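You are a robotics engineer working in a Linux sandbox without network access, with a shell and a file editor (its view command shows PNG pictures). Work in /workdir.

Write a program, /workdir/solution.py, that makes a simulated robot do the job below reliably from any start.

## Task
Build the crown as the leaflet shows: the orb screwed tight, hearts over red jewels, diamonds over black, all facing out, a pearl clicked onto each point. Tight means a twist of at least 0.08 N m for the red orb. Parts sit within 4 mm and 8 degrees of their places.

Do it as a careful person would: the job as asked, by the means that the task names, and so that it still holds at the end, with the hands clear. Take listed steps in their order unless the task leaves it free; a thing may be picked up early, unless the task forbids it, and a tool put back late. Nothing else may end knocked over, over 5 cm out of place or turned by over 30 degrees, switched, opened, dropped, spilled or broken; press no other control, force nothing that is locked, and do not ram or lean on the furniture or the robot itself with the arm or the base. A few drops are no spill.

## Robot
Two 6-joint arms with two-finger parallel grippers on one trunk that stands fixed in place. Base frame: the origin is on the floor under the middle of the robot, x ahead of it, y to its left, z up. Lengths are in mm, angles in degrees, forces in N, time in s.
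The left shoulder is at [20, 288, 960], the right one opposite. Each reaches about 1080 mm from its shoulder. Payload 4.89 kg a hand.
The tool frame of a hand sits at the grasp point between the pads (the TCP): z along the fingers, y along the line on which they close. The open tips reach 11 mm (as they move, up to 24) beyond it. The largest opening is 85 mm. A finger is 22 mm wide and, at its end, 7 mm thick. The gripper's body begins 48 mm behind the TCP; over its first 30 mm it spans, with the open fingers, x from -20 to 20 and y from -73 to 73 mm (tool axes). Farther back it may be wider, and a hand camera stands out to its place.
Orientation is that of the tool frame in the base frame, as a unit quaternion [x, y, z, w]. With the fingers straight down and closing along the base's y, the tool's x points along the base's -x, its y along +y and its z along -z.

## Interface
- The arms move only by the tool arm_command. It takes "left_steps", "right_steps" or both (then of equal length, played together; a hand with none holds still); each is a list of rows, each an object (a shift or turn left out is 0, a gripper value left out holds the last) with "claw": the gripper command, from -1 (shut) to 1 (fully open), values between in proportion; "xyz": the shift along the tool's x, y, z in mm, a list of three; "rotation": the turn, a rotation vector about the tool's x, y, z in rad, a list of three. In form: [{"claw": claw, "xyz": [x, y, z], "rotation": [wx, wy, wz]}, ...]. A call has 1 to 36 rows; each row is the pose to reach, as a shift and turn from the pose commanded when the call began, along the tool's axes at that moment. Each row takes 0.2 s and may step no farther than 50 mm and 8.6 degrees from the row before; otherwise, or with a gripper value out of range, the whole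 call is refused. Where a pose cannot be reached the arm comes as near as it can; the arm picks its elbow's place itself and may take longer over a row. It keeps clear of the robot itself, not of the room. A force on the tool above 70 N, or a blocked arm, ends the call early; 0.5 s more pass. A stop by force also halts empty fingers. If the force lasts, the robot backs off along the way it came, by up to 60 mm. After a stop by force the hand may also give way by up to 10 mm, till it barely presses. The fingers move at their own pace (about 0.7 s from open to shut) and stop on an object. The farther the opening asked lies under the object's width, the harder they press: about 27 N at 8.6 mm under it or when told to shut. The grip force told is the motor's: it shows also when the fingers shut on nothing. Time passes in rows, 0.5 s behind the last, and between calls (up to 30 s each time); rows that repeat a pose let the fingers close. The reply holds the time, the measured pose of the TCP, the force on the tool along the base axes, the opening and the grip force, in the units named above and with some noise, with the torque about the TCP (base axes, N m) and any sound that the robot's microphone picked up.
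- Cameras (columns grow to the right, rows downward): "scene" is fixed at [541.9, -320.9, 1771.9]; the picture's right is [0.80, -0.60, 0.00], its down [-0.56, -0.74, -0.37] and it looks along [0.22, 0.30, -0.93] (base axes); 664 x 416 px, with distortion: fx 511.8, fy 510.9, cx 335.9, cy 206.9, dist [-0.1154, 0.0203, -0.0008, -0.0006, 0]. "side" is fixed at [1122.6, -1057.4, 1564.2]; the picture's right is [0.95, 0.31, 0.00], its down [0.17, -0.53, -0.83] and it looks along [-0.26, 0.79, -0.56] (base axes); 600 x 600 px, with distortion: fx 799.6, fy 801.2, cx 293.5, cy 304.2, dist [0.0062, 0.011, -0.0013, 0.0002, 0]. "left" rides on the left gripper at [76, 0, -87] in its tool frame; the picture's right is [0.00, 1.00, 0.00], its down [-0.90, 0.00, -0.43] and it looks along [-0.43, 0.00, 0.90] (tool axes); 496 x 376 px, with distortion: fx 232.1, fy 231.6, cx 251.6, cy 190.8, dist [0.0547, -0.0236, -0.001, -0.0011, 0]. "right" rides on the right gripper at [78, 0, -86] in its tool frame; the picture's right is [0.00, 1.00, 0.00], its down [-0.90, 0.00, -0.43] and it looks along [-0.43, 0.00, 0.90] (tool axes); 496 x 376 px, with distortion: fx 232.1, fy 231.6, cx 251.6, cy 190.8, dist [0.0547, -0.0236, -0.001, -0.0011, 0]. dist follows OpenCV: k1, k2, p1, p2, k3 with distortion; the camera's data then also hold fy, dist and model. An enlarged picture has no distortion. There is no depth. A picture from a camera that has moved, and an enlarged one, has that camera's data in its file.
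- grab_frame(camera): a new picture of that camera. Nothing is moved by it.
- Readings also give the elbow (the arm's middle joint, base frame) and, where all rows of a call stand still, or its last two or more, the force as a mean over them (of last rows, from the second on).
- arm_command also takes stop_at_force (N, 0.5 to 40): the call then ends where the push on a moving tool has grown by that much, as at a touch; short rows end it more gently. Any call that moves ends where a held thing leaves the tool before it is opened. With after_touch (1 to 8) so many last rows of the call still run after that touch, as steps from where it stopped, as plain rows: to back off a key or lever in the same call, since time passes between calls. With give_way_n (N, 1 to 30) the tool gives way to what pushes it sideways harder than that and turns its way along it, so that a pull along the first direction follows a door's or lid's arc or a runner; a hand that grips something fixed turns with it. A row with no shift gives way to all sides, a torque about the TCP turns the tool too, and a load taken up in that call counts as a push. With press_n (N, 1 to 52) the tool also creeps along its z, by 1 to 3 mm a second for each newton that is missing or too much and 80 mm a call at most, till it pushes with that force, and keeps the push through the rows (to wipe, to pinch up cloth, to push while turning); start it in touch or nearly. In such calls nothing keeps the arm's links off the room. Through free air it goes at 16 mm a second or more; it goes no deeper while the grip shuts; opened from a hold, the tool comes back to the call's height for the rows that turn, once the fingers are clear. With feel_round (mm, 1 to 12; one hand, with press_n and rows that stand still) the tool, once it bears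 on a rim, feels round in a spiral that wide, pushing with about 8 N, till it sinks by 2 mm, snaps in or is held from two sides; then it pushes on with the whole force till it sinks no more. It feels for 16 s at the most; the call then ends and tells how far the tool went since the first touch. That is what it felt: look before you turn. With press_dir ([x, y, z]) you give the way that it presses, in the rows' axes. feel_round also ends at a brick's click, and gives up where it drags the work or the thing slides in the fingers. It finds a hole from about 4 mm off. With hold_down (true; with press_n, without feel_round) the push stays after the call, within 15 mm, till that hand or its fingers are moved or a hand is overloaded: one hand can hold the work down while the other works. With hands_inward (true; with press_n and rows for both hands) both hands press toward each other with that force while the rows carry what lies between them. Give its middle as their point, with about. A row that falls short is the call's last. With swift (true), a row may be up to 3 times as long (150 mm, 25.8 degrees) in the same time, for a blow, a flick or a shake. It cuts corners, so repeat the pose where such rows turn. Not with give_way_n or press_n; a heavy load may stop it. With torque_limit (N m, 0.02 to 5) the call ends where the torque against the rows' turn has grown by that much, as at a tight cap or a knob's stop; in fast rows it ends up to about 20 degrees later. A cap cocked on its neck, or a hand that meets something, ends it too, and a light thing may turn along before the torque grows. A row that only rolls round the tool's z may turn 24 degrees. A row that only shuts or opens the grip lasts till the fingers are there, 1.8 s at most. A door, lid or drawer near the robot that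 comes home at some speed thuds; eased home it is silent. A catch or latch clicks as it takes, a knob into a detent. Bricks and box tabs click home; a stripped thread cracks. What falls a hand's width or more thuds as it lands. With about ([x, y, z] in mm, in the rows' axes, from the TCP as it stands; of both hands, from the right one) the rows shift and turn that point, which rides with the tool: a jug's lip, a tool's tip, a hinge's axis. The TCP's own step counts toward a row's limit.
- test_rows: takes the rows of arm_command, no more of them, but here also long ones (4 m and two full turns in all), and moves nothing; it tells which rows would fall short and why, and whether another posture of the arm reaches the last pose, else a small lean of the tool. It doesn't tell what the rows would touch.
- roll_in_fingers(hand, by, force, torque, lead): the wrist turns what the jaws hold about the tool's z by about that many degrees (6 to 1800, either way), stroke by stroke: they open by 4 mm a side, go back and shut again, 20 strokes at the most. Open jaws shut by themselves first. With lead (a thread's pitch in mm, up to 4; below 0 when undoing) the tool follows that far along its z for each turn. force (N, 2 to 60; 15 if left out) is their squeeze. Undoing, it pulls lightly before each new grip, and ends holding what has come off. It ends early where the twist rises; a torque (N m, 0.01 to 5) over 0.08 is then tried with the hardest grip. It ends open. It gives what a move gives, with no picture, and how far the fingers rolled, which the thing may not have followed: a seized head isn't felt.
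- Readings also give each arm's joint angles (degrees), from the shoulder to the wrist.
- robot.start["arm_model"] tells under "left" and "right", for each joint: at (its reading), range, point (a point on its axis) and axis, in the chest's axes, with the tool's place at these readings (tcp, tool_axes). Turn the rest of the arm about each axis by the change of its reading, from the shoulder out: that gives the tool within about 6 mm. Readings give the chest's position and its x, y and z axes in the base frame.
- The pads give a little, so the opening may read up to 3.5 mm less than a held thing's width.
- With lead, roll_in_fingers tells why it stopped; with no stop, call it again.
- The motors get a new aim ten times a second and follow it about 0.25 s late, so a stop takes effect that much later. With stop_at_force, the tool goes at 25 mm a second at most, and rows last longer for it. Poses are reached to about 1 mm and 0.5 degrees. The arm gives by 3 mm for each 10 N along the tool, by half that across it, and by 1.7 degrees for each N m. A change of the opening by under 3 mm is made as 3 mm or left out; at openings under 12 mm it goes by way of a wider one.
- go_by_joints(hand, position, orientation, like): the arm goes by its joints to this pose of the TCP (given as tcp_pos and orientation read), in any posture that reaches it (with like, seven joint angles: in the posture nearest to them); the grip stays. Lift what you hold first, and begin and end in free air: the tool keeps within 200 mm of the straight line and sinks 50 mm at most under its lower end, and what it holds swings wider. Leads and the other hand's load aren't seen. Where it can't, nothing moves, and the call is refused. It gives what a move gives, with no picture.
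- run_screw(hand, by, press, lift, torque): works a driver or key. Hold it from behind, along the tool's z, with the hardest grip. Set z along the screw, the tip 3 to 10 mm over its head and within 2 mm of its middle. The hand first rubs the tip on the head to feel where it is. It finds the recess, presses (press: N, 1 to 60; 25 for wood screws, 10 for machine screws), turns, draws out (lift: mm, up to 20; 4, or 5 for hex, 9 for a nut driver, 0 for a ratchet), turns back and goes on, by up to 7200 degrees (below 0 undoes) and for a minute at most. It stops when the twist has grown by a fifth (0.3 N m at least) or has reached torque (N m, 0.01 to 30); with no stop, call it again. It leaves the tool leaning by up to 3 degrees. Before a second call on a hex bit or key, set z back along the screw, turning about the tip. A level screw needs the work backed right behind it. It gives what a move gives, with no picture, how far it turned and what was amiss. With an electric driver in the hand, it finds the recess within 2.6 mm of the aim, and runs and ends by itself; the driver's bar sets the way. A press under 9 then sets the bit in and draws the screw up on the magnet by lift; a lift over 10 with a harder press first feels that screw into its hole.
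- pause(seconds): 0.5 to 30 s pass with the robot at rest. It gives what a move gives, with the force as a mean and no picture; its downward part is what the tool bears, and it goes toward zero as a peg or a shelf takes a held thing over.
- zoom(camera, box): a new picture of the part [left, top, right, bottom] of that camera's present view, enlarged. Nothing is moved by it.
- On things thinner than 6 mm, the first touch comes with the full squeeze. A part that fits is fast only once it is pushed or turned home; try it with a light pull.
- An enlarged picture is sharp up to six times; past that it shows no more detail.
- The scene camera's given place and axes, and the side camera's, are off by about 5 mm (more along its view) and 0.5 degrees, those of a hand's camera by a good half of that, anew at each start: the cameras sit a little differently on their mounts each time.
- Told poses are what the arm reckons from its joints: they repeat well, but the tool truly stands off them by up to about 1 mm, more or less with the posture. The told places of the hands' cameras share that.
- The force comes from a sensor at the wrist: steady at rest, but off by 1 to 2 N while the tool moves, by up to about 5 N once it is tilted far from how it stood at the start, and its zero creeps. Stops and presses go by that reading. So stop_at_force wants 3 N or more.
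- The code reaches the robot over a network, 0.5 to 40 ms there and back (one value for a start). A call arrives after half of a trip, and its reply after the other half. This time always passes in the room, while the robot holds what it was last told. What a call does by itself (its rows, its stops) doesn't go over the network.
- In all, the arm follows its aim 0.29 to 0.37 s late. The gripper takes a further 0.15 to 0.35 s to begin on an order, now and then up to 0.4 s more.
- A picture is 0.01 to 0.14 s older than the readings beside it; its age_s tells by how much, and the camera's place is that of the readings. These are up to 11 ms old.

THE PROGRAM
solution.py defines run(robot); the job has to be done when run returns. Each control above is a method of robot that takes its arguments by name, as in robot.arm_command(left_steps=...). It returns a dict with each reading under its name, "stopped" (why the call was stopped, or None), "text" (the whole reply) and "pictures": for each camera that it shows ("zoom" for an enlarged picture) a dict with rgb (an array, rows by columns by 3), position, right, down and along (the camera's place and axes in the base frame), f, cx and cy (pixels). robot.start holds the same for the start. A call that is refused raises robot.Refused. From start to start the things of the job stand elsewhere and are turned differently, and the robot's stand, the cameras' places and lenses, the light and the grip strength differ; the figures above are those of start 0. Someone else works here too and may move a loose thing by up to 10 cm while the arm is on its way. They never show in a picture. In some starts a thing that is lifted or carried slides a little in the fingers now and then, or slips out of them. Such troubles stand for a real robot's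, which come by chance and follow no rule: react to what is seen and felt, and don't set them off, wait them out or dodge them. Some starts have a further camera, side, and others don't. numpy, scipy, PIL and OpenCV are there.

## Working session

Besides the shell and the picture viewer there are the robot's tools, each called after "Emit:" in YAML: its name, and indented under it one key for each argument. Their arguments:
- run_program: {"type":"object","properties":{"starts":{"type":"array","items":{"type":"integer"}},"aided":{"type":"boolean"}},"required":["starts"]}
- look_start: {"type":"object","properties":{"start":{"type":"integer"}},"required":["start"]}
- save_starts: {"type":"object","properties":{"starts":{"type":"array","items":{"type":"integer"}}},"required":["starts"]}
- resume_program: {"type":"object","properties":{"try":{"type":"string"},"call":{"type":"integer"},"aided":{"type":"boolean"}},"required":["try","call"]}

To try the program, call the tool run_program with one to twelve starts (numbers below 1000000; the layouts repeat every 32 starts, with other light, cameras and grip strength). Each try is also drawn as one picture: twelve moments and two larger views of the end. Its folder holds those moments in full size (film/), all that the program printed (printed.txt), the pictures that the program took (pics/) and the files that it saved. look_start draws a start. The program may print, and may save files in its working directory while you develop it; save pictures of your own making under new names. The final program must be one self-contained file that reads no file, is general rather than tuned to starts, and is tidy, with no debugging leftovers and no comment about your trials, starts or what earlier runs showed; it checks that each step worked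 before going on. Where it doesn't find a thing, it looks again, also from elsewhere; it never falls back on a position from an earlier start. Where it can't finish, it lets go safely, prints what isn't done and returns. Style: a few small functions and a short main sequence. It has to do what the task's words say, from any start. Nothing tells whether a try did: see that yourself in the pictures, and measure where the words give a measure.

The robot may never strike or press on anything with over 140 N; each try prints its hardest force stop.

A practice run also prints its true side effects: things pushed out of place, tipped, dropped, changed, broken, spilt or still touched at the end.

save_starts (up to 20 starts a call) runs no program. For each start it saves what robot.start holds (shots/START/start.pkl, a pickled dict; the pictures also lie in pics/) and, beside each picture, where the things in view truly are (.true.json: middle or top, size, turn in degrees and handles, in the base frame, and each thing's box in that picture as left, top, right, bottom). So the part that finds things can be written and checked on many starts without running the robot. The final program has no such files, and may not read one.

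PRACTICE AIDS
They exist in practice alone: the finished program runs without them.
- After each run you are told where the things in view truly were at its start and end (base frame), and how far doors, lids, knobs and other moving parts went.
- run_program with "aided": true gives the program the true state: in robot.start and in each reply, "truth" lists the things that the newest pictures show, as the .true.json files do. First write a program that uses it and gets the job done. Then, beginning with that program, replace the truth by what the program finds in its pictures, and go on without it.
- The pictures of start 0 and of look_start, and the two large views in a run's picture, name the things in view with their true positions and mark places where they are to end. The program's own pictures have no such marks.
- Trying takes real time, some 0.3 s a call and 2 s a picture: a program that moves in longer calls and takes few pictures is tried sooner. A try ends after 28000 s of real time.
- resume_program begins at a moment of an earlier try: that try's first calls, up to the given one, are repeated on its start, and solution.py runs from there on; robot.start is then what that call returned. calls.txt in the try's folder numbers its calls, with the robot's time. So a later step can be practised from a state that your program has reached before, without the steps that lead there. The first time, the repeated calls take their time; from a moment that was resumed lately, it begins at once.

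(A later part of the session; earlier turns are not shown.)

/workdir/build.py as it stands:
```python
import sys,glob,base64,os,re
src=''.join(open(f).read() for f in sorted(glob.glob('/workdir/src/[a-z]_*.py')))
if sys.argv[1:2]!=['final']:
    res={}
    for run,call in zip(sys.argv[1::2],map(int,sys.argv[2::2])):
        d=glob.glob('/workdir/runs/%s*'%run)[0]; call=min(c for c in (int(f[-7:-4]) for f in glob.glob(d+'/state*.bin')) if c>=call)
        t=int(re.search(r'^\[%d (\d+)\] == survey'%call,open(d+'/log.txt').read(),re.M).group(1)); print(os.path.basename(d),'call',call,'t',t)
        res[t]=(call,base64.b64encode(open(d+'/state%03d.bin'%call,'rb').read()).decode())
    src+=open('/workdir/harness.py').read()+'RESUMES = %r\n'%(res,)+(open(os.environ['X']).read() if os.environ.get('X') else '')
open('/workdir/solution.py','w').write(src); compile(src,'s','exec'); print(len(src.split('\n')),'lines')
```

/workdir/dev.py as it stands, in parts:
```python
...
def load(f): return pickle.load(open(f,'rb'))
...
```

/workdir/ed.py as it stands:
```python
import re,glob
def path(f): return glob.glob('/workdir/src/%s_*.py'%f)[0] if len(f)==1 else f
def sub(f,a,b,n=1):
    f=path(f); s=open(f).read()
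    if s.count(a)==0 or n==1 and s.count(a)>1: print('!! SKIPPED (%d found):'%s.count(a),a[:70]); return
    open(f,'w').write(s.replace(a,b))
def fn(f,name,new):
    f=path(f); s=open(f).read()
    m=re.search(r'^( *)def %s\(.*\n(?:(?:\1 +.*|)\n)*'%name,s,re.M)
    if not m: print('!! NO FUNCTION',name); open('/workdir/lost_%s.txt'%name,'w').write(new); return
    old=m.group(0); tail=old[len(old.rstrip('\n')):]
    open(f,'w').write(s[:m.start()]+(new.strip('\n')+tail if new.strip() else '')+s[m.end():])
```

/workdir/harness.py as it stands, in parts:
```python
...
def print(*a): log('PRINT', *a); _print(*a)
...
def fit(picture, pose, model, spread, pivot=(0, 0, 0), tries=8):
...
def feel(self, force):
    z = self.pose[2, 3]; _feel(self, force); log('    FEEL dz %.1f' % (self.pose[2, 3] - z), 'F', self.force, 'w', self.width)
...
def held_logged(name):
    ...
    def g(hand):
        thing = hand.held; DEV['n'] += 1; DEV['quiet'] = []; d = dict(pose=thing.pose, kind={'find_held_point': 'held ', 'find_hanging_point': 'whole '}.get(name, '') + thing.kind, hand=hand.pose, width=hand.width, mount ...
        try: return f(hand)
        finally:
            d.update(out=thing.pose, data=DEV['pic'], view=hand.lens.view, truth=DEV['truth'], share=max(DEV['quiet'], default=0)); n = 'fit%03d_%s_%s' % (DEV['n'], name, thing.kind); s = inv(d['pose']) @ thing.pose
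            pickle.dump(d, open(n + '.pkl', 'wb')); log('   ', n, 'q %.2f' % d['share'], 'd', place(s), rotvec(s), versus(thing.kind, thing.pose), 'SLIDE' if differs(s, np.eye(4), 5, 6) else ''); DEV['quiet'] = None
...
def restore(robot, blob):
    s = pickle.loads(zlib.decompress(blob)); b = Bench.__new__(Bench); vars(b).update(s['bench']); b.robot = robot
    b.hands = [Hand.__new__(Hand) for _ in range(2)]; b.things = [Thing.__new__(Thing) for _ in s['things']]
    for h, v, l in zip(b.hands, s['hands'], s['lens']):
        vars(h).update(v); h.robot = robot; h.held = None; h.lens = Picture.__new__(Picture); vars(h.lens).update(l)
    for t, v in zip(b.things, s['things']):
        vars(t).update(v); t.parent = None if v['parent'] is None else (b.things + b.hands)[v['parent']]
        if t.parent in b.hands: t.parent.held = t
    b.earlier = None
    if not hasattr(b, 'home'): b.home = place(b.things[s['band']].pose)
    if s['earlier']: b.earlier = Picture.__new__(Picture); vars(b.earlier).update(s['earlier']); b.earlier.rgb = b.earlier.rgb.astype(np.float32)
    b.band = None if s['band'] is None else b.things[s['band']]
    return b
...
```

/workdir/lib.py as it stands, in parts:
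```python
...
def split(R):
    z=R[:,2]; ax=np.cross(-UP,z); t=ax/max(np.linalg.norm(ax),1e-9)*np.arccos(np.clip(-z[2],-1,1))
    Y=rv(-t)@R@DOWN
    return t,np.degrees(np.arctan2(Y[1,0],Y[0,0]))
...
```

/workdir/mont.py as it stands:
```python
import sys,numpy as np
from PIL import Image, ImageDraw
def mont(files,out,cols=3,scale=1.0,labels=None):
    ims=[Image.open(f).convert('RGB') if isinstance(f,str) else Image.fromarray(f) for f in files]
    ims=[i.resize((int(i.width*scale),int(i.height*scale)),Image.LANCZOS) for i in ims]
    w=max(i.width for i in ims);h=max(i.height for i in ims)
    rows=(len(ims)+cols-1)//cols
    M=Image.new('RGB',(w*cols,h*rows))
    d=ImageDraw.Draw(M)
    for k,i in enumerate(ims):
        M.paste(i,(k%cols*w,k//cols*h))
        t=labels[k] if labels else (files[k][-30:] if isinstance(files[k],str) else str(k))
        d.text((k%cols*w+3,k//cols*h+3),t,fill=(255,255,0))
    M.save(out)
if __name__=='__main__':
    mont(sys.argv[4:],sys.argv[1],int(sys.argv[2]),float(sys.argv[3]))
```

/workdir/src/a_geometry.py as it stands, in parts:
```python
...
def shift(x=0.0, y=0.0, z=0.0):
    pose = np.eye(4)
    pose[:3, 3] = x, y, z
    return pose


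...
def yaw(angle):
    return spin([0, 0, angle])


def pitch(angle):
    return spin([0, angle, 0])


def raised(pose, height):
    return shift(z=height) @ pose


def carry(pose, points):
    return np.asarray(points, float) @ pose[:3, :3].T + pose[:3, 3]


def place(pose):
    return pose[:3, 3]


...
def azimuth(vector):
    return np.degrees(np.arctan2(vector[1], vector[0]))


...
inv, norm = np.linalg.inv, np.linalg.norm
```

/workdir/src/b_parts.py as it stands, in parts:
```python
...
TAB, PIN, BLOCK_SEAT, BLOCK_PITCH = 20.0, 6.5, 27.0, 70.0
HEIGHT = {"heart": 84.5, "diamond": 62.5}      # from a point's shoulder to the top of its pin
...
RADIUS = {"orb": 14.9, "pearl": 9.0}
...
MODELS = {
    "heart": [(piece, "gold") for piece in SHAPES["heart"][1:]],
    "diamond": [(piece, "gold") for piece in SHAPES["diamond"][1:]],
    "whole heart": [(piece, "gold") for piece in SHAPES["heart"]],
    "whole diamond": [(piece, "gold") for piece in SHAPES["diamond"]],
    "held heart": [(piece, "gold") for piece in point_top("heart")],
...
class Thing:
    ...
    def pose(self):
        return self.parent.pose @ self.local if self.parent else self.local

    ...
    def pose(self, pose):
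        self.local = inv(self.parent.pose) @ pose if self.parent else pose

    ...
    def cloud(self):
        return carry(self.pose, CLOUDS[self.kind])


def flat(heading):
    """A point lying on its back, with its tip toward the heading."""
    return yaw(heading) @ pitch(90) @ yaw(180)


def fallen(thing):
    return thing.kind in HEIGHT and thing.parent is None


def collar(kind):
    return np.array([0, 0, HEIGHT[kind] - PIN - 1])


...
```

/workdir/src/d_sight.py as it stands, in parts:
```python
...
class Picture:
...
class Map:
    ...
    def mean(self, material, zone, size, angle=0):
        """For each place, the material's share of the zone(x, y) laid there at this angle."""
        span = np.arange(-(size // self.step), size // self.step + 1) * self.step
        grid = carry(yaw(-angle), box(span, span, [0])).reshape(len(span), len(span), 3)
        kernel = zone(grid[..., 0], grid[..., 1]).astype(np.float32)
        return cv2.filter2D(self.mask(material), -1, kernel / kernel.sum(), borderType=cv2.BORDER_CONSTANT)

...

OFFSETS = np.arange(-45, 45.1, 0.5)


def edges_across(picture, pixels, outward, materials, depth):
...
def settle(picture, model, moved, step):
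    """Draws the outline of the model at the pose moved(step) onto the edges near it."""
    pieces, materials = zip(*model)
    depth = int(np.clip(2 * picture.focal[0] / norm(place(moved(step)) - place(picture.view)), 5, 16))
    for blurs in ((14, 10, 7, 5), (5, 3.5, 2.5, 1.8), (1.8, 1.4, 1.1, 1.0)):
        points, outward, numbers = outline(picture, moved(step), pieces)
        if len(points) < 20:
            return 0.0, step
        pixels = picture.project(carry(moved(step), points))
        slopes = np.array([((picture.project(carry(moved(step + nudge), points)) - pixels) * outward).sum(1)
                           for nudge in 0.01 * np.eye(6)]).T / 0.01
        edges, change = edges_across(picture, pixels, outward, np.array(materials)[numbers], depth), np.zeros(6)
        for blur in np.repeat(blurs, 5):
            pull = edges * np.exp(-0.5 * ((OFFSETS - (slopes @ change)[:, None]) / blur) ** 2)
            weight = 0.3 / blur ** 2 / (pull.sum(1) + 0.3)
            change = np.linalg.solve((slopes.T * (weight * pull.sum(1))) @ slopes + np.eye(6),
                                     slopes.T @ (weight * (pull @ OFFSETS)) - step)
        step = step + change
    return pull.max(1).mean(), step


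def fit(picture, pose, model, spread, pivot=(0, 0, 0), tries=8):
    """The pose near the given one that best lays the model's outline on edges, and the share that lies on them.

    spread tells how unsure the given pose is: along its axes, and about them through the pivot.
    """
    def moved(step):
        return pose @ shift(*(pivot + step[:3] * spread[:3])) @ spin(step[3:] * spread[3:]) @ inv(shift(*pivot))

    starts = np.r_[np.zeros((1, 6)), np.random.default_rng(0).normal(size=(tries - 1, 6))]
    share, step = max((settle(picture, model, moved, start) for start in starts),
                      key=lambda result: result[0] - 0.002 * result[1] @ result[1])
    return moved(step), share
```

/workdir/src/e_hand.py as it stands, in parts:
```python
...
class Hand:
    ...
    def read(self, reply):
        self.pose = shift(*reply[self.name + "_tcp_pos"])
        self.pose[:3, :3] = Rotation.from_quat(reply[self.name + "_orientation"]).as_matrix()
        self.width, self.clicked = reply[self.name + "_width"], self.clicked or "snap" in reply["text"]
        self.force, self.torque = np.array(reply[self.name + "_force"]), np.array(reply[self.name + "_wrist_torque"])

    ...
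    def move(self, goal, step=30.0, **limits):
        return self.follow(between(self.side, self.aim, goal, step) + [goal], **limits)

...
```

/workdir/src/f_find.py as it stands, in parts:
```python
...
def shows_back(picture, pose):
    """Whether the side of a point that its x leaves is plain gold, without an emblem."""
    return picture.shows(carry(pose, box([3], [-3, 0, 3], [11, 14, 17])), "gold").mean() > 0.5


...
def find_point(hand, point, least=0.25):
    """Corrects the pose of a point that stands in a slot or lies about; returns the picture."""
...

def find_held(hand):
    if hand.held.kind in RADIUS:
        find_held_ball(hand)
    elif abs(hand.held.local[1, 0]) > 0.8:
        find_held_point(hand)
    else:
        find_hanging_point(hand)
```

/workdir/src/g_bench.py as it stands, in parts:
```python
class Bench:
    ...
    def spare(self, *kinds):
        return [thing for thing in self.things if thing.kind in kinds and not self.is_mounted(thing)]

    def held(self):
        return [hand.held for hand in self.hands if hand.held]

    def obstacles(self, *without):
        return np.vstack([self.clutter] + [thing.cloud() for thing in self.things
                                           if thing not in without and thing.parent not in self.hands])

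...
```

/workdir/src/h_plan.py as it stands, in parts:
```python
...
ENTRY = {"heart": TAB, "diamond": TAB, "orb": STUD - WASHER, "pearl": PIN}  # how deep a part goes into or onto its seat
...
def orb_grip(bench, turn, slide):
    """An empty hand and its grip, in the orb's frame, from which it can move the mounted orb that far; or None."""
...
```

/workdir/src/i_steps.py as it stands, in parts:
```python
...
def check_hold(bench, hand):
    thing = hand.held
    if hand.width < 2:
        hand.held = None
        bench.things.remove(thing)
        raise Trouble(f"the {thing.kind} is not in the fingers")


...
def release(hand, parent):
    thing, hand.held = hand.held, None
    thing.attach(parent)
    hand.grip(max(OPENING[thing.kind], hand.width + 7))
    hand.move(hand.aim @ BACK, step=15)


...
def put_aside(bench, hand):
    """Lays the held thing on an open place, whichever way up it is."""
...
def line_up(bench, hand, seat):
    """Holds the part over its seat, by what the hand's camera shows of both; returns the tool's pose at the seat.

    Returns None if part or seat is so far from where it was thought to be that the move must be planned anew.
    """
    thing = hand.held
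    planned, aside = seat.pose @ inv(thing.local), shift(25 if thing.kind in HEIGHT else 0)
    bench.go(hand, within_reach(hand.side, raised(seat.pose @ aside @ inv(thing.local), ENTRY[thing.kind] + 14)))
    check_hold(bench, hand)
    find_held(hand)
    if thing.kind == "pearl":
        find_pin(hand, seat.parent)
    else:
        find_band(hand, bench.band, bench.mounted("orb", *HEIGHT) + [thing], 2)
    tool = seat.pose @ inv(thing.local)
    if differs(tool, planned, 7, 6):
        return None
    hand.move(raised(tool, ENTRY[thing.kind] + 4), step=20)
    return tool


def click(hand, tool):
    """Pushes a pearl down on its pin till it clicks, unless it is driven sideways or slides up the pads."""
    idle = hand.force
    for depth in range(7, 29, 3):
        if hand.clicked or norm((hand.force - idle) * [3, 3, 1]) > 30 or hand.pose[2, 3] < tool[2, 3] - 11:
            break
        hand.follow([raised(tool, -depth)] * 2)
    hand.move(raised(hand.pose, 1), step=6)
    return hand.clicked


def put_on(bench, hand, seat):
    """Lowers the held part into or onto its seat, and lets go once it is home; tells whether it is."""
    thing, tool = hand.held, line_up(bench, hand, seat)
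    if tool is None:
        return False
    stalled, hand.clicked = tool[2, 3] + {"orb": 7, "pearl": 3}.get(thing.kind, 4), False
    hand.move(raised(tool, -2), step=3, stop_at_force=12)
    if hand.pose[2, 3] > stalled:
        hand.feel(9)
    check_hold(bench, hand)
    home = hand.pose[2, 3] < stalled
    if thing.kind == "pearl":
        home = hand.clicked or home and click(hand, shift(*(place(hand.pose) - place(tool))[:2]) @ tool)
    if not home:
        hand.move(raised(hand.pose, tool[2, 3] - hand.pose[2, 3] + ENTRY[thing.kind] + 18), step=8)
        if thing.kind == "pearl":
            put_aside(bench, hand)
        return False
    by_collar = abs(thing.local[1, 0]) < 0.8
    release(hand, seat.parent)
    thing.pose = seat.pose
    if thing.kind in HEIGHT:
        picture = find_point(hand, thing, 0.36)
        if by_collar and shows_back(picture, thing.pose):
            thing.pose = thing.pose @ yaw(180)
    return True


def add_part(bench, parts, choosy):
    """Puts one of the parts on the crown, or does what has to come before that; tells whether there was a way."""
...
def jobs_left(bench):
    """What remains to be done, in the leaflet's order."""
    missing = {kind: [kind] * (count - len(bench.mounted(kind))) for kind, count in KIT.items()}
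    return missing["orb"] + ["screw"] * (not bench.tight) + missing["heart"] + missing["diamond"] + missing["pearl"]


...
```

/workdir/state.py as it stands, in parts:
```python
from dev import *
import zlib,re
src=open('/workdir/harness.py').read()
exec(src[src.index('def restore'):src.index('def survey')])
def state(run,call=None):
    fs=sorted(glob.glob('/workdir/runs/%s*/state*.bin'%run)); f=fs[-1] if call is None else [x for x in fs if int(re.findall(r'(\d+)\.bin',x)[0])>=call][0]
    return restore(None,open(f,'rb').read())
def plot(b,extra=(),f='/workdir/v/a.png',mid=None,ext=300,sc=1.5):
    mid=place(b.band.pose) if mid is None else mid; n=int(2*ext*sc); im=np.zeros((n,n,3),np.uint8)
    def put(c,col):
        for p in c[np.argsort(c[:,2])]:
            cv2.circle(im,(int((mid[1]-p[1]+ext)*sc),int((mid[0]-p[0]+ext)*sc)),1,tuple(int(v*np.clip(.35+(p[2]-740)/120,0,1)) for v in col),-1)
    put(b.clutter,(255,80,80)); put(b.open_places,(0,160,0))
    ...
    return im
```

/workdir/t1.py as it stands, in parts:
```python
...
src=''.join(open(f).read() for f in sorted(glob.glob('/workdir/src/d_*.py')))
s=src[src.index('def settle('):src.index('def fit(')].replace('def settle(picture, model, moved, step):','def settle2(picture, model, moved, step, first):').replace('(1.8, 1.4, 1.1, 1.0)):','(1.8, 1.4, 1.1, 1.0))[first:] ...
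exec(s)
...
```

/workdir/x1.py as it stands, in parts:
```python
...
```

```bash
cd /workdir && export OMP_NUM_THREADS=1; cat > e11.py <<'EOF'
from ed import *
sub('b','HEIGHT[kind] - PIN - 1])','HEIGHT[kind] - PIN - 3.5])')
sub('d','def settle(picture, model, moved, step):','def settle(picture, model, moved, step, stages):')
sub('d','for blurs in ((14, 10, 7, 5), (5, 3.5, 2.5, 1.8), (1.8, 1.4, 1.1, 1.0)):','for blurs in stages:')
sub('d','OFFSETS = np.arange(-45, 45.1, 0.5)\n','OFFSETS = np.arange(-45, 45.1, 0.5)\nBLURS = ((14, 10, 7, 5), (5, 3.5, 2.5, 1.8), (1.8, 1.4, 1.1, 1.0))  # how far, in pixels, an edge draws the outline\n')
sub('d','''    starts = np.r_[np.zeros((1, 6)), np.random.default_rng(0).normal(size=(tries - 1, 6))]
    share, step = max((settle(picture, model, moved, start) for start in starts),
                      key=lambda result: result[0] - 0.002 * result[1] @ result[1])
''','''    starts = np.r_[np.zeros((1, 6)), np.random.default_rng(0).normal(size=(4 * tries, 6))]
    results = [settle(picture, model, moved, start, BLURS) for start in starts[:tries]]
    results += [settle(picture, model, moved, start, BLURS[-1:]) for start in starts[:4 * tries - 4]]
    share, step = max(results, key=lambda result: result[0] - 0.002 * result[1] @ result[1])
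''')
EOF
python3 e11.py; cat > t2.py <<'EOF'
from vf import *
NAMES = {'band': 'crown band', 'pearl': 'pearl', 'orb': 'red orb', 'block': 'slotted block', 'heart': 'tall heart point', 'diamond': 'short diamond point'}
MID = {'band': 36.5, 'block': 13.5, 'heart': 32.25, 'diamond': 21.25, 'orb': -4.4, 'pearl': -1}
def err(d,pose):
    k=d['kind'].split()[-1]; c=carry(pose,[0,0,MID[k]]); T=[t for t in d['truth'] if t['name']==NAMES[k]]
    return min((c-t['centre'] for t in T),key=norm,default=np.zeros(3))
import collections
S=collections.defaultdict(list)
for f in sorted(glob.glob('runs/021*/fit*.pkl'))[int(sys.argv[1])::2]:
    d=load(f)
    if 'spread' not in d or d['kind'] not in MID or d['spread'][0]>5: continue
    p=Picture(d['data']); p.view=d['view']; p.hidden=d['hidden']
    a,sa=fit(p,d['pose'],MODELS[d['kind']],d['spread'],d['pivot'],d['tries']); pv=np.array(d['pivot'],float)
    e0,e1=err(d,d['out']),err(d,a); name=os.path.basename(f)[7:-4]; S[name].append((norm(e0[:2]),norm(e1[:2])))
    if norm((carry(a,pv)-carry(d['out'],pv))[:2])>.8: print(f[9:24],name,'%.2f'%d['share'],e0.round(1),'-> %.2f'%sa,e1.round(1))
for k,v in S.items(): print(k,len(v),np.mean(v,0),np.max(v,0))
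EOF
(python3 t2.py 0 > m0.txt & python3 t2.py 1 > m1.txt; wait); cat m0.txt m1.txt
```

```text
start109/fit061 find_band_band 0.50 [-2.7 -0.8  0.8] -> 0.61 [-0.4 -1.1  0.5]
inspect_block_block 28 [1.86 1.87] [3.56 3.56]
find_band_band 69 [0.95 0.92] [2.89 2.89]
find_point_heart 34 [0.69 0.69] [1.72 1.72]
find_point_diamond 33 [0.8 0.8] [1.86 1.86]
find_pin_heart 15 [1.11 1.09] [2.86 2.86]
find_pin_diamond 19 [1.22 1.25] [2.16 2.16]
find_band_band 99 [0.94 0.93] [3.01 3.16]
inspect_block_block 26 [1.43 1.5 ] [3.68 3.68]
find_point_heart 35 [0.81 0.8 ] [2.71 2.71]
find_point_diamond 33 [0.69 0.69] [1.6 1.6]
find_pin_diamond 14 [0.98 1.  ] [1.97 1.97]
find_pin_heart 17 [1.56 1.46] [2.45 2.45]
```

```bash
cd /workdir && export OMP_NUM_THREADS=1; cat > e12.py <<'EOF'
from ed import *
sub('b','''def collar(kind):''','''def hangs(thing):
    """Whether a held thing is a point that is pinched by its collar, not by its faces."""
    return thing.kind in HEIGHT and abs(thing.local[1, 0]) < 0.8


def collar(kind):''')
fn('f','find_held','''
def find_held(hand):
    (find_held_ball if hand.held.kind in RADIUS else find_hanging_point if hangs(hand.held) else find_held_point)(hand)
''')
sub('i','shift(25 if thing.kind in HEIGHT else 0)','shift(25 if thing.kind in HEIGHT and not hangs(thing) else 0)')
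sub('i','''def click(hand''','''def probe(hand, tool, seat):
    """Dabs a hanging point at and round its slot, too lightly to swing it; returns the tool's pose where the tab went in."""
    for x, y in ((0, 0), (2, 0), (-2, 0), (0, 2), (0, -2), (4, 0), (-4, 0)):
        aim = shift(*(seat.pose[:3, :2] @ (x, y))) @ tool
        hand.move(raised(aim, TAB + 4), step=6)
        if not hand.move(raised(aim, TAB - 6), step=2, stop_at_force=4):
            return aim
    return None


def lower(hand, tool, seat):
    """Lowers the held part into or onto its seat, feeling for the way where it stalls; tells whether it is home."""
    thing, hand.clicked = hand.held, False
    stalled = tool[2, 3] + {"orb": 7, "pearl": 3}.get(thing.kind, 4)
    if hangs(thing) and (tool := probe(hand, tool, seat)) is None:
        return False
    hand.move(raised(tool, -2), step=3, stop_at_force=12)
    if hand.pose[2, 3] > stalled and not hangs(thing):
        hand.feel(9)
    home = hand.pose[2, 3] < stalled and hand.width > 2
    if thing.kind == "pearl":
        return hand.clicked or home and click(hand, shift(*(place(hand.pose) - place(tool))[:2]) @ tool)
    return home


def click(hand''')
fn('i','put_on','''
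def put_on(bench, hand, seat):
    """Brings the held part home and lets go of it; tells whether that has worked."""
    thing, tool, unturned = hand.held, line_up(bench, hand, seat), not hangs(hand.held)
    if tool is None:
        return False
    if not lower(hand, tool, seat):
        check_hold(bench, hand)
        hand.move(raised(hand.pose, tool[2, 3] - hand.pose[2, 3] + ENTRY[thing.kind] + 18), step=8)
        if thing.kind == "pearl":
            put_aside(bench, hand)
        return False
    release(hand, seat.parent)
    thing.pose = seat.pose
    if thing.kind in HEIGHT:
        picture = find_point(hand, thing, 0.36)
        if not unturned and shows_back(picture, thing.pose):
            thing.pose = thing.pose @ yaw(180)
    return True
''')
sub('i','unturned = hand.held, line_up(bench, hand, seat), not hangs(hand.held)','had_fallen = hand.held, line_up(bench, hand, seat), hangs(hand.held)')
sub('i','if not unturned and','if had_fallen and')
sub('/workdir/harness.py',"if s['earlier']:","if s.get('earlier'):")
EOF
python3 e12.py; cat > mc.py <<'EOF'
from state import *
import dev
class Done(Exception): pass
def take(b,m): ev.append('mount' if m.seat.parent else 'relay'); raise Done
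def move_crown(b,turns,slide=(0,0,0)):
    ok=[t for t in turns if orb_grip(b,t,slide)][:1]
    if not ok: ev.append('noorb'); raise Done
    ev.append('slide' if norm(slide) else 'turn'); b.band.pose=shift(*slide)@b.band.pose@yaw(-ok[0])
dev.take,dev.move_crown=take,move_crown
rng=np.random.default_rng(int(sys.argv[1])); files=glob.glob('runs/02[12]*/state*.bin'); res=collections.Counter(); t0=time.time()
while sum(res.values())<int(sys.argv[2]):
    b=restore(None,open(files[rng.integers(len(files))],'rb').read()) if 1 else 0
    if b.band is None or not b.tight or b.held(): continue
    job=jobs_left(b)[0] if jobs_left(b) else None
    if job not in HEIGHT or not b.spare(job) or any(fallen(t) for t in b.things): continue
    t=b.spare(job)[rng.integers(len(b.spare(job)))]; c=place(t.pose); others=cKDTree(b.obstacles(t)[:,:2]); free=cKDTree(b.open_places[:,:2])
    for k in range(200):
        xy=c[:2]+rng.normal(size=2)*85; t.parent=None; t.pose=shift(*xy,743.7)@flat(rng.uniform(0,360))@pitch(2.5)@shift(z=-25)
        if others.query(t.cloud()[:,:2])[0].min()>3.5 and norm(xy-place(b.band.pose)[:2])>91 and free.query(xy)[0]<150: break
    else: continue
    ev=[]; t1=time.time()
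    try:
        for k in range(3):
            if not add_part(b,[t],True): ev.append('NONE'); break
    except Done: pass
    res[' '.join(ev)]+=1
    if ev[-1] not in('mount','relay'): print(ev,xy.round(),round(azimuth(t.pose[:3,2])),place(b.band.pose).round(),'%.0fs'%(time.time()-t1),flush=True)
print(res,time.time()-t0)
EOF
sed -i 's/    if not hasattr(b, .home.): b.home = /    if not hasattr(b, "home") and s["band"] is not None: b.home = /' harness.py; (python3 mc.py 0 40 > m0.txt 2>&1 & python3 mc.py 1 40 > m1.txt 2>&1; wait); cat m0.txt m1.txt
```

```text
['NONE'] [ 986. -231.] -77 [809. -77. 741.] 1s
Counter({'relay': 16, 'mount': 13, 'turn mount': 8, 'turn turn mount': 2, 'NONE': 1}) 44.34799861907959
Counter({'relay': 17, 'mount': 16, 'turn mount': 5, 'turn turn mount': 1, 'slide turn mount': 1}) 42.79110383987427
```

```bash
cd /workdir && export OMP_NUM_THREADS=1; python3 mock.py 5; (echo "PLAN = {'heart': 1, 'diamond': 1, 'pearl': 2, 'orb': 1}; STOP = None"; cat x_drop.py) > x1.py; X=x1.py python3 build.py
```

```text
5 T R or45 or15 hl30 hl30 hr39 dl15 dr15 T dr15 pl15 pr15 pr15 pl15 pr15 pr30 The crown is built. | sim 648 pics 61 cpu 25
1698 lines
```

Emit:
run_program:
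  starts: [129,134,137,138,142,145,148,151]
  aided: true

```text
start 129: the program ran to its end; ended at 1791 s after 646 calls; force stops 0; side effects: none; picture: runs/029_start129/film.png
truly, at the start (base frame, mm): crown band middle [796.0, -54.0, 776.0], turned 123.0 degrees; tall heart point middle [748.0, 140.0, 799.0], turned -90.0 degrees; short diamond point middle [755.0, -276.0, 788.0], turned -86.0 degrees; tall heart point middle [888.0, 140.0, 799.0], turned -90.0 degrees; short diamond point middle [818.0, 140.0, 788.0], turned -90.0 degrees; tall heart point middle [895.0, -266.0, 799.0], turned -86.0 degrees; short diamond point middle [825.0, -271.0, 788.0], turned -86.0 degrees; pearl middle [929.0, 269.0, 750.0], turned -126.0 degrees; pearl middle [727.0, -349.0, 750.0], turned -100.0 degrees; pearl middle [951.0, 78.0, 750.0], turned -118.0 degrees; pearl middle [808.0, -481.0, 750.0], turned -83.0 degrees; pearl middle [698.0, 240.0, 750.0], turned 62.0 degrees; pearl middle [863.0, -370.0, 750.0], turned 79.0 degrees; red orb middle [752.0, 218.0, 754.0], turned -178.0 degrees; slotted block middle [818.0, 140.0, 753.0], turned -90.0 degrees
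truly, at the end (base frame, mm): crown band middle [796.0, -54.0, 776.0], turned 104.0 degrees; tall heart point middle [743.0, 1.0, 818.0], turned -136.0 degrees; short diamond point middle [755.0, -276.0, 788.0], turned -86.0 degrees; tall heart point middle [840.0, 5.0, 795.0], turned -173.0 degrees; short diamond point middle [818.0, 140.0, 788.0], turned -90.0 degrees; tall heart point middle [870.0, -36.0, 818.0], turned 104.0 degrees; short diamond point middle [825.0, -271.0, 788.0], turned -86.0 degrees; pearl middle [929.0, 269.0, 750.0], turned -126.0 degrees; pearl middle [727.0, -349.0, 750.0], turned -100.0 degrees; pearl middle [951.0, 78.0, 750.0], turned -118.0 degrees; pearl middle [808.0, -481.0, 750.0], turned -83.0 degrees; pearl middle [698.0, 240.0, 750.0], turned 62.0 degrees; pearl middle [863.0, -370.0, 750.0], turned 79.0 degrees; red orb middle [796.0, -54.0, 823.0], turned 93.0 degrees
Trouble: forced drop
Trouble: forced drop
Trouble: the heart is not where it was expected
Trouble: no heart is to be seen
Trouble: no heart is to be seen
Trouble: no heart is to be seen
Trouble: no heart is to be seen
Trouble: no heart is to be seen
Trouble: no heart is to be seen
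Trouble: no heart is to be seen
Trouble: no heart is to be seen
Trouble: no heart is to be seen
Trouble: no heart is to be seen
Trouble: no heart is to be seen
Trouble: no heart is to be seen
Trouble: no heart is to be seen
Not done: heart, diamond, diamond, diamond, pearl, pearl, pearl, pearl, pearl, pearl

start 134: the program ran to its end; ended at 1471 s after 617 calls; force stops 0; side effects: none; picture: runs/029_start134/film.png
truly, at the start (base frame, mm): crown band middle [868.0, 30.0, 776.0], turned -98.0 degrees; tall heart point middle [770.0, 204.0, 799.0], turned -95.0 degrees; short diamond point middle [788.0, -194.0, 788.0], turned -91.0 degrees; tall heart point middle [910.0, 193.0, 799.0], turned -95.0 degrees; short diamond point middle [840.0, 199.0, 788.0], turned -95.0 degrees; tall heart point middle [928.0, -198.0, 799.0], turned -91.0 degrees; short diamond point middle [858.0, -196.0, 788.0], turned -91.0 degrees; pearl middle [1025.0, 267.0, 750.0], turned -91.0 degrees; pearl middle [719.0, -177.0, 750.0], turned -179.0 degrees; pearl middle [673.0, 215.0, 750.0], turned 137.0 degrees; pearl middle [776.0, -384.0, 750.0], turned 8.0 degrees; pearl middle [718.0, 17.0, 750.0], turned 178.0 degrees; pearl middle [699.0, -102.0, 750.0], turned 116.0 degrees; red orb middle [875.0, -105.0, 754.0], turned 0.0 degrees; slotted block middle [858.0, -196.0, 753.0], turned -91.0 degrees; slotted block middle [840.0, 199.0, 753.0], turned -95.0 degrees
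truly, at the end (base frame, mm): crown band middle [868.0, 29.0, 776.0], turned -103.0 degrees; tall heart point middle [793.0, 47.0, 818.0], turned -103.0 degrees; short diamond point middle [942.0, 12.0, 807.0], turned 77.0 degrees; tall heart point middle [890.0, -44.0, 818.0], turned 17.0 degrees; short diamond point middle [846.0, 102.0, 807.0], turned -164.0 degrees; tall heart point middle [920.0, 85.0, 818.0], turned 137.0 degrees; short diamond point middle [815.0, -26.0, 807.0], turned -43.0 degrees; pearl middle [920.0, 85.0, 874.0], turned -104.0 degrees; pearl middle [815.0, -26.0, 852.0], turned -156.0 degrees; pearl middle [793.0, 47.0, 874.0], turned 125.0 degrees; pearl middle [890.0, -44.0, 874.0], turned 34.0 degrees; pearl middle [846.0, 102.0, 852.0], turned -175.0 degrees; pearl middle [942.0, 12.0, 852.0], turned -116.0 degrees; red orb middle [868.0, 29.0, 823.0], turned -13.0 degrees
Trouble: forced drop
Trouble: forced drop
Trouble: forced drop
Trouble: forced drop
Trouble: forced drop
The crown is built.

start 137: the program ran to its end; ended at 1497 s after 513 calls; force stops 0; side effects: none; picture: runs/029_start137/film.png
truly, at the start (base frame, mm): crown band middle [913.0, 133.0, 776.0], turned 175.0 degrees; tall heart point middle [783.0, 297.0, 799.0], turned -90.0 degrees; short diamond point middle [776.0, -114.0, 788.0], turned -84.0 degrees; tall heart point middle [923.0, 297.0, 799.0], turned -90.0 degrees; short diamond point middle [853.0, 297.0, 788.0], turned -90.0 degrees; tall heart point middle [915.0, -98.0, 799.0], turned -84.0 degrees; short diamond point middle [845.0, -106.0, 788.0], turned -84.0 degrees; pearl middle [787.0, 201.0, 750.0], turned 159.0 degrees; pearl middle [884.0, -19.0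, 750.0], turned 25.0 degrees; pearl middle [840.0, 393.0, 750.0], turned -135.0 degrees; pearl middle [676.0, -157.0, 750.0], turned -68.0 degrees; pearl middle [772.0, 437.0, 750.0], turned -69.0 degrees; pearl middle [974.0, -225.0, 750.0], turned -137.0 degrees; red orb middle [718.0, 113.0, 754.0], turned -89.0 degrees; slotted block middle [845.0, -106.0, 753.0], turned -84.0 degrees; rib section middle [738.0, -421.0, 754.0], turned -82.0 degrees
truly, at the end (base frame, mm): crown band middle [913.0, 133.0, 776.0], turned -157.0 degrees; tall heart point middle [867.0, 71.0, 818.0], turned -37.0 degrees; short diamond point middle [837.0, 141.0, 807.0], turned -97.0 degrees; tall heart point middle [989.0, 123.0, 818.0], turned 83.0 degrees; short diamond point middle [959.0, 194.0, 807.0], turned 143.0 degrees; tall heart point middle [883.0, 203.0, 818.0], turned -157.0 degrees; short diamond point middle [818.0, -59.0, 754.0], turned -98.0 degrees; pearl middle [787.0, 201.0, 750.0], turned 159.0 degrees; pearl middle [884.0, -19.0, 750.0], turned 25.0 degrees; pearl middle [840.0, 393.0, 750.0], turned -135.0 degrees; pearl middle [676.0, -157.0, 750.0], turned -68.0 degrees; pearl middle [772.0, 437.0, 750.0], turned -69.0 degrees; pearl middle [974.0, -225.0, 750.0], turned -137.0 degrees; red orb middle [913.0, 133.0, 823.0], turned -101.0 degrees
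Trouble: forced drop
Trouble: forced drop
Trouble: forced drop
Trouble: no diamond can be brought to the crown
Trouble: no diamond can be brought to the crown
Trouble: no diamond can be brought to the crown
Trouble: no diamond can be brought to the crown
Trouble: no diamond can be brought to the crown
Trouble: no diamond can be brought to the crown
Trouble: no diamond can be brought to the crown
Trouble: no diamond can be brought to the crown
Trouble: no diamond can be brought to the crown
Trouble: no diamond can be brought to the crown
Trouble: no diamond can be brought to the crown
Not done: diamond, pearl, pearl, pearl, pearl, pearl, pearl

start 138: the program ran to its end; ended at 1383 s after 577 calls; force stops 0; side effects: none; picture: runs/029_start138/film.png
truly, at the start (base frame, mm): crown band middle [793.0, 13.0, 776.0], turned 96.0 degrees; tall heart point middle [750.0, 196.0, 799.0], turned -89.0 degrees; short diamond point middle [766.0, -153.0, 788.0], turned -90.0 degrees; tall heart point middle [890.0, 198.0, 799.0], turned -89.0 degrees; short diamond point middle [820.0, 197.0, 788.0], turned -89.0 degrees; tall heart point middle [906.0, -153.0, 799.0], turned -90.0 degrees; short diamond point middle [836.0, -153.0, 788.0], turned -90.0 degrees; pearl middle [642.0, 327.0, 750.0], turned 112.0 degrees; pearl middle [790.0, -252.0, 750.0], turned 142.0 degrees; pearl middle [842.0, 383.0, 750.0], turned 79.0 degrees; pearl middle [995.0, -110.0, 750.0], turned 8.0 degrees; pearl middle [861.0, 288.0, 750.0], turned 38.0 degrees; pearl middle [930.0, -225.0, 750.0], turned 127.0 degrees; red orb middle [693.0, -236.0, 754.0], turned 164.0 degrees; slotted block middle [820.0, 197.0, 753.0], turned -89.0 degrees; rib section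 middle [688.0, -521.0, 754.0], turned -82.0 degrees
truly, at the end (base frame, mm): crown band middle [834.0, 12.0, 776.0], turned -67.0 degrees; tall heart point middle [763.0, -17.0, 818.0], turned -67.0 degrees; short diamond point middle [773.0, 59.0, 807.0], turned -127.0 degrees; tall heart point middle [895.0, -34.0, 818.0], turned 53.0 degrees; short diamond point middle [905.0, 42.0, 807.0], turned 113.0 degrees; tall heart point middle [843.0, 88.0, 818.0], turned 173.0 degrees; short diamond point middle [824.0, -63.0, 807.0], turned -7.0 degrees; pearl middle [905.0, 42.0, 852.0], turned 148.0 degrees; pearl middle [763.0, -17.0, 874.0], turned 165.0 degrees; pearl middle [773.0, 59.0, 852.0], turned 43.0 degrees; pearl middle [895.0, -34.0, 874.0], turned 30.0 degrees; pearl middle [843.0, 88.0, 874.0], turned 22.0 degrees; pearl middle [824.0, -63.0, 852.0], turned 136.0 degrees; red orb middle [834.0, 12.0, 823.0], turned 38.0 degrees
Trouble: forced drop
Trouble: forced drop
Trouble: forced drop
Trouble: forced drop
Trouble: forced drop
The crown is built.

start 142: the program ran to its end; ended at 2658 s after 986 calls; force stops 0; side effects: none; picture: runs/029_start142/film.png
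truly, at the start (base frame, mm): crown band middle [850.0, -140.0, 776.0], turned 88.0 degrees; tall heart point middle [856.0, 164.0, 799.0], turned -118.0 degrees; short diamond point middle [758.0, -299.0, 788.0], turned -97.0 degrees; tall heart point middle [979.0, 98.0, 799.0], turned -118.0 degrees; short diamond point middle [917.0, 131.0, 788.0], turned -118.0 degrees; tall heart point middle [897.0, -316.0, 799.0], turned -97.0 degrees; short diamond point middle [828.0, -308.0, 788.0], turned -97.0 degrees; pearl middle [883.0, -11.0, 750.0], turned 29.0 degrees; pearl middle [969.0, -302.0, 750.0], turned 121.0 degrees; pearl middle [855.0, 274.0, 750.0], turned 179.0 degrees; pearl middle [1003.0, -188.0, 750.0], turned -90.0 degrees; pearl middle [685.0, 76.0, 750.0], turned -114.0 degrees; pearl middle [640.0, -140.0, 750.0], turned -98.0 degrees; red orb middle [734.0, 133.0, 754.0], turned 6.0 degrees
truly, at the end (base frame, mm): crown band middle [855.0, -140.0, 776.0], turned -77.0 degrees; tall heart point middle [877.0, -66.0, 818.0], turned 163.0 degrees; short diamond point middle [832.0, -213.0, 807.0], turned -17.0 degrees; tall heart point middle [907.0, -196.0, 818.0], turned 43.0 degrees; short diamond point middle [802.0, -84.0, 807.0], turned -137.0 degrees; tall heart point middle [780.0, -157.0, 818.0], turned -77.0 degrees; short diamond point middle [929.0, -122.0, 807.0], turned 103.0 degrees; pearl middle [877.0, -66.0, 874.0], turned 42.0 degrees; pearl middle [832.0, -213.0, 852.0], turned 132.0 degrees; pearl middle [780.0, -157.0, 874.0], turned 115.0 degrees; pearl middle [988.0, -213.0, 750.0], turned 95.0 degrees; pearl middle [802.0, -84.0, 852.0], turned -121.0 degrees; pearl middle [907.0, -196.0, 874.0], turned -23.0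 degrees; red orb middle [855.0, -140.0, 823.0], turned 129.0 degrees
Trouble: forced drop
Trouble: forced drop
Trouble: forced drop
Trouble: forced drop
Trouble: forced drop
Trouble: the pearl is not where it was expected
Trouble: the pearl is not where it was expected
Trouble: the pearl is not where it was expected
Trouble: the pearl is not where it was expected
Trouble: the pearl is not where it was expected
Trouble: the pearl is not where it was expected
Trouble: the pearl is not where it was expected
Trouble: the pearl is not where it was expected
Trouble: the pearl is not where it was expected
Trouble: the pearl is not where it was expected
Trouble: the pearl is not where it was expected
Trouble: the pearl is not where it was expected
Trouble: the pearl is not where it was expected
Not done: pearl

start 145: the program ran to its end; ended at 2572 s after 889 calls; force stops 0; side effects: none; picture: runs/029_start145/film.png
truly, at the start (base frame, mm): crown band middle [901.0, -23.0, 776.0], turned 96.0 degrees; tall heart point middle [694.0, 216.0, 799.0], turned -94.0 degrees; short diamond point middle [759.0, -246.0, 788.0], turned -83.0 degrees; tall heart point middle [834.0, 207.0, 799.0], turned -94.0 degrees; short diamond point middle [764.0, 211.0, 788.0], turned -94.0 degrees; tall heart point middle [898.0, -228.0, 799.0], turned -83.0 degrees; short diamond point middle [828.0, -237.0, 788.0], turned -83.0 degrees; pearl middle [736.0, 23.0, 750.0], turned -75.0 degrees; pearl middle [657.0, -277.0, 750.0], turned 157.0 degrees; pearl middle [752.0, 70.0, 750.0], turned 123.0 degrees; pearl middle [907.0, -157.0, 750.0], turned 169.0 degrees; pearl middle [684.0, 46.0, 750.0], turned -21.0 degrees; pearl middle [717.0, -79.0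, 750.0], turned -19.0 degrees; red orb middle [710.0, -26.0, 754.0], turned -1.0 degrees; slotted block middle [764.0, 211.0, 753.0], turned -94.0 degrees; slotted block middle [828.0, -237.0, 753.0], turned -83.0 degrees
truly, at the end (base frame, mm): crown band middle [901.0, -24.0, 776.0], turned -2.0 degrees; tall heart point middle [969.0, 12.0, 818.0], turned 118.0 degrees; short diamond point middle [764.0, -220.0, 787.0], turned -75.0 degrees; tall heart point middle [836.0, 16.0, 818.0], turned -122.0 degrees; short diamond point middle [833.0, -60.0, 807.0], turned -62.0 degrees; tall heart point middle [899.0, -101.0, 818.0], turned -1.0 degrees; short diamond point middle [966.0, -64.0, 807.0], turned 58.0 degrees; pearl middle [736.0, 23.0, 750.0], turned -75.0 degrees; pearl middle [657.0, -277.0, 750.0], turned 157.0 degrees; pearl middle [752.0, 70.0, 750.0], turned 123.0 degrees; pearl middle [907.0, -157.0, 750.0], turned 169.0 degrees; pearl middle [684.0, 46.0, 750.0], turned -21.0 degrees; pearl middle [717.0, -79.0, 750.0], turned -19.0 degrees; red orb middle [901.0, -24.0, 823.0], turned -86.0 degrees
Trouble: forced drop
Trouble: forced drop
Trouble: forced drop
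Trouble: no diamond is to be seen
Trouble: no diamond is to be seen
Trouble: no diamond is to be seen
Trouble: no diamond is to be seen
Trouble: no diamond is to be seen
Trouble: no diamond is to be seen
Trouble: no diamond is to be seen
Trouble: no diamond is to be seen
Trouble: no diamond is to be seen
Trouble: no diamond is to be seen
Trouble: no diamond is to be seen
Trouble: no diamond is to be seen
Trouble: no diamond is to be seen
Not done: diamond, pearl, pearl, pearl, pearl, pearl, pearl

start 148: the program ran to its end; ended at 1286 s after 453 calls; force stops 0; side effects: none; picture: runs/029_start148/film.png
truly, at the start (base frame, mm): crown band middle [838.0, -50.0, 776.0], turned 56.0 degrees; tall heart point middle [778.0, 136.0, 799.0], turned -90.0 degrees; short diamond point middle [809.0, -237.0, 788.0], turned -96.0 degrees; tall heart point middle [918.0, 135.0, 799.0], turned -90.0 degrees; short diamond point middle [848.0, 135.0, 788.0], turned -90.0 degrees; tall heart point middle [948.0, -253.0, 799.0], turned -96.0 degrees; short diamond point middle [878.0, -245.0, 788.0], turned -96.0 degrees; pearl middle [995.0, 9.0, 750.0], turned 79.0 degrees; pearl middle [704.0, -365.0, 750.0], turned 54.0 degrees; pearl middle [703.0, 198.0, 750.0], turned 69.0 degrees; pearl middle [817.0, -372.0, 750.0], turned -38.0 degrees; pearl middle [1003.0, 76.0, 750.0], turned -56.0 degrees; pearl middle [721.0, -300.0, 750.0], turned 107.0 degrees; red orb middle [701.0, -245.0, 754.0], turned -178.0 degrees; slotted block middle [878.0, -245.0, 753.0], turned -96.0 degrees; slotted block middle [848.0, 135.0, 753.0], turned -90.0 degrees
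truly, at the end (base frame, mm): crown band middle [838.0, -50.0, 776.0], turned 56.0 degrees; tall heart point middle [778.0, 136.0, 799.0], turned -90.0 degrees; short diamond point middle [809.0, -237.0, 788.0], turned -96.0 degrees; tall heart point middle [918.0, 135.0, 799.0], turned -90.0 degrees; short diamond point middle [848.0, 135.0, 788.0], turned -90.0 degrees; tall heart point middle [948.0, -253.0, 799.0], turned -96.0 degrees; short diamond point middle [878.0, -245.0, 788.0], turned -96.0 degrees; pearl middle [995.0, 9.0, 750.0], turned 79.0 degrees; pearl middle [704.0, -365.0, 750.0], turned 54.0 degrees; pearl middle [703.0, 198.0, 750.0], turned 69.0 degrees; pearl middle [817.0, -372.0, 750.0], turned -38.0 degrees; pearl middle [1003.0, 76.0, 750.0], turned -56.0 degrees; pearl middle [721.0, -300.0, 750.0], turned 107.0 degrees; red orb middle [863.0, -115.0, 789.0], turned 121.0 degrees
Trouble: no orb can be brought to the crown
Trouble: no orb can be brought to the crown
Trouble: forced drop
Trouble: the orb does not get tight
Trouble: the orb does not get tight
Trouble: the orb does not get tight
Trouble: the orb does not get tight
Trouble: the orb does not get tight
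Trouble: the orb does not get tight
Trouble: the orb does not get tight
Trouble: the orb does not get tight
Trouble: the orb does not get tight
Trouble: the orb does not get tight
Trouble: the orb does not get tight
Trouble: the orb does not get tight
Trouble: the orb does not get tight
Not done: screw, heart, heart, heart, diamond, diamond, diamond, pearl, pearl, pearl, pearl, pearl, pearl

start 151: the program ran to its end; ended at 1669 s after 720 calls; force stops 0; side effects: none; picture: runs/029_start151/film.png
truly, at the start (base frame, mm): crown band middle [905.0, -17.0, 776.0], turned -117.0 degrees; tall heart point middle [797.0, 188.0, 799.0], turned -94.0 degrees; short diamond point middle [742.0, -214.0, 788.0], turned -93.0 degrees; tall heart point middle [937.0, 177.0, 799.0], turned -94.0 degrees; short diamond point middle [867.0, 183.0, 788.0], turned -94.0 degrees; tall heart point middle [882.0, -222.0, 799.0], turned -93.0 degrees; short diamond point middle [812.0, -218.0, 788.0], turned -93.0 degrees; pearl middle [716.0, 373.0, 750.0], turned 19.0 degrees; pearl middle [803.0, -402.0, 750.0], turned 160.0 degrees; pearl middle [632.0, 111.0, 750.0], turned 55.0 degrees; pearl middle [735.0, -63.0, 750.0], turned 142.0 degrees; pearl middle [952.0, 334.0, 750.0], turned -47.0 degrees; pearl middle [676.0, -101.0, 750.0], turned -74.0 degrees; red orb middle [753.0, 325.0, 754.0], turned -14.0 degrees; slotted block middle [812.0, -218.0, 753.0], turned -93.0 degrees; slotted block middle [867.0, 183.0, 753.0], turned -94.0 degrees
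truly, at the end (base frame, mm): crown band middle [885.0, -51.0, 776.0], turned 126.0 degrees; tall heart point middle [815.0, -20.0, 818.0], turned -114.0 degrees; short diamond point middle [823.0, -96.0, 807.0], turned -54.0 degrees; tall heart point middle [893.0, -127.0, 818.0], turned 6.0 degrees; short diamond point middle [877.0, 25.0, 807.0], turned -174.0 degrees; tall heart point middle [947.0, -6.0, 818.0], turned 126.0 degrees; short diamond point middle [955.0, -82.0, 807.0], turned 65.0 degrees; pearl middle [815.0, -20.0, 874.0], turned -11.0 degrees; pearl middle [893.0, -127.0, 874.0], turned -164.0 degrees; pearl middle [955.0, -82.0, 852.0], turned -12.0 degrees; pearl middle [877.0, 25.0, 852.0], turned 141.0 degrees; pearl middle [947.0, -6.0, 874.0], turned -71.0 degrees; pearl middle [823.0, -96.0, 852.0], turned -78.0 degrees; red orb middle [885.0, -51.0, 823.0], turned -120.0 degrees
Trouble: forced drop
Trouble: forced drop
Trouble: the right hand was stopped: stopped in row 4 (right hand): the held thing left the tool; the commanded pose is now the measured one
Trouble: forced drop
Trouble: forced drop
Trouble: forced drop
The crown is built.
```

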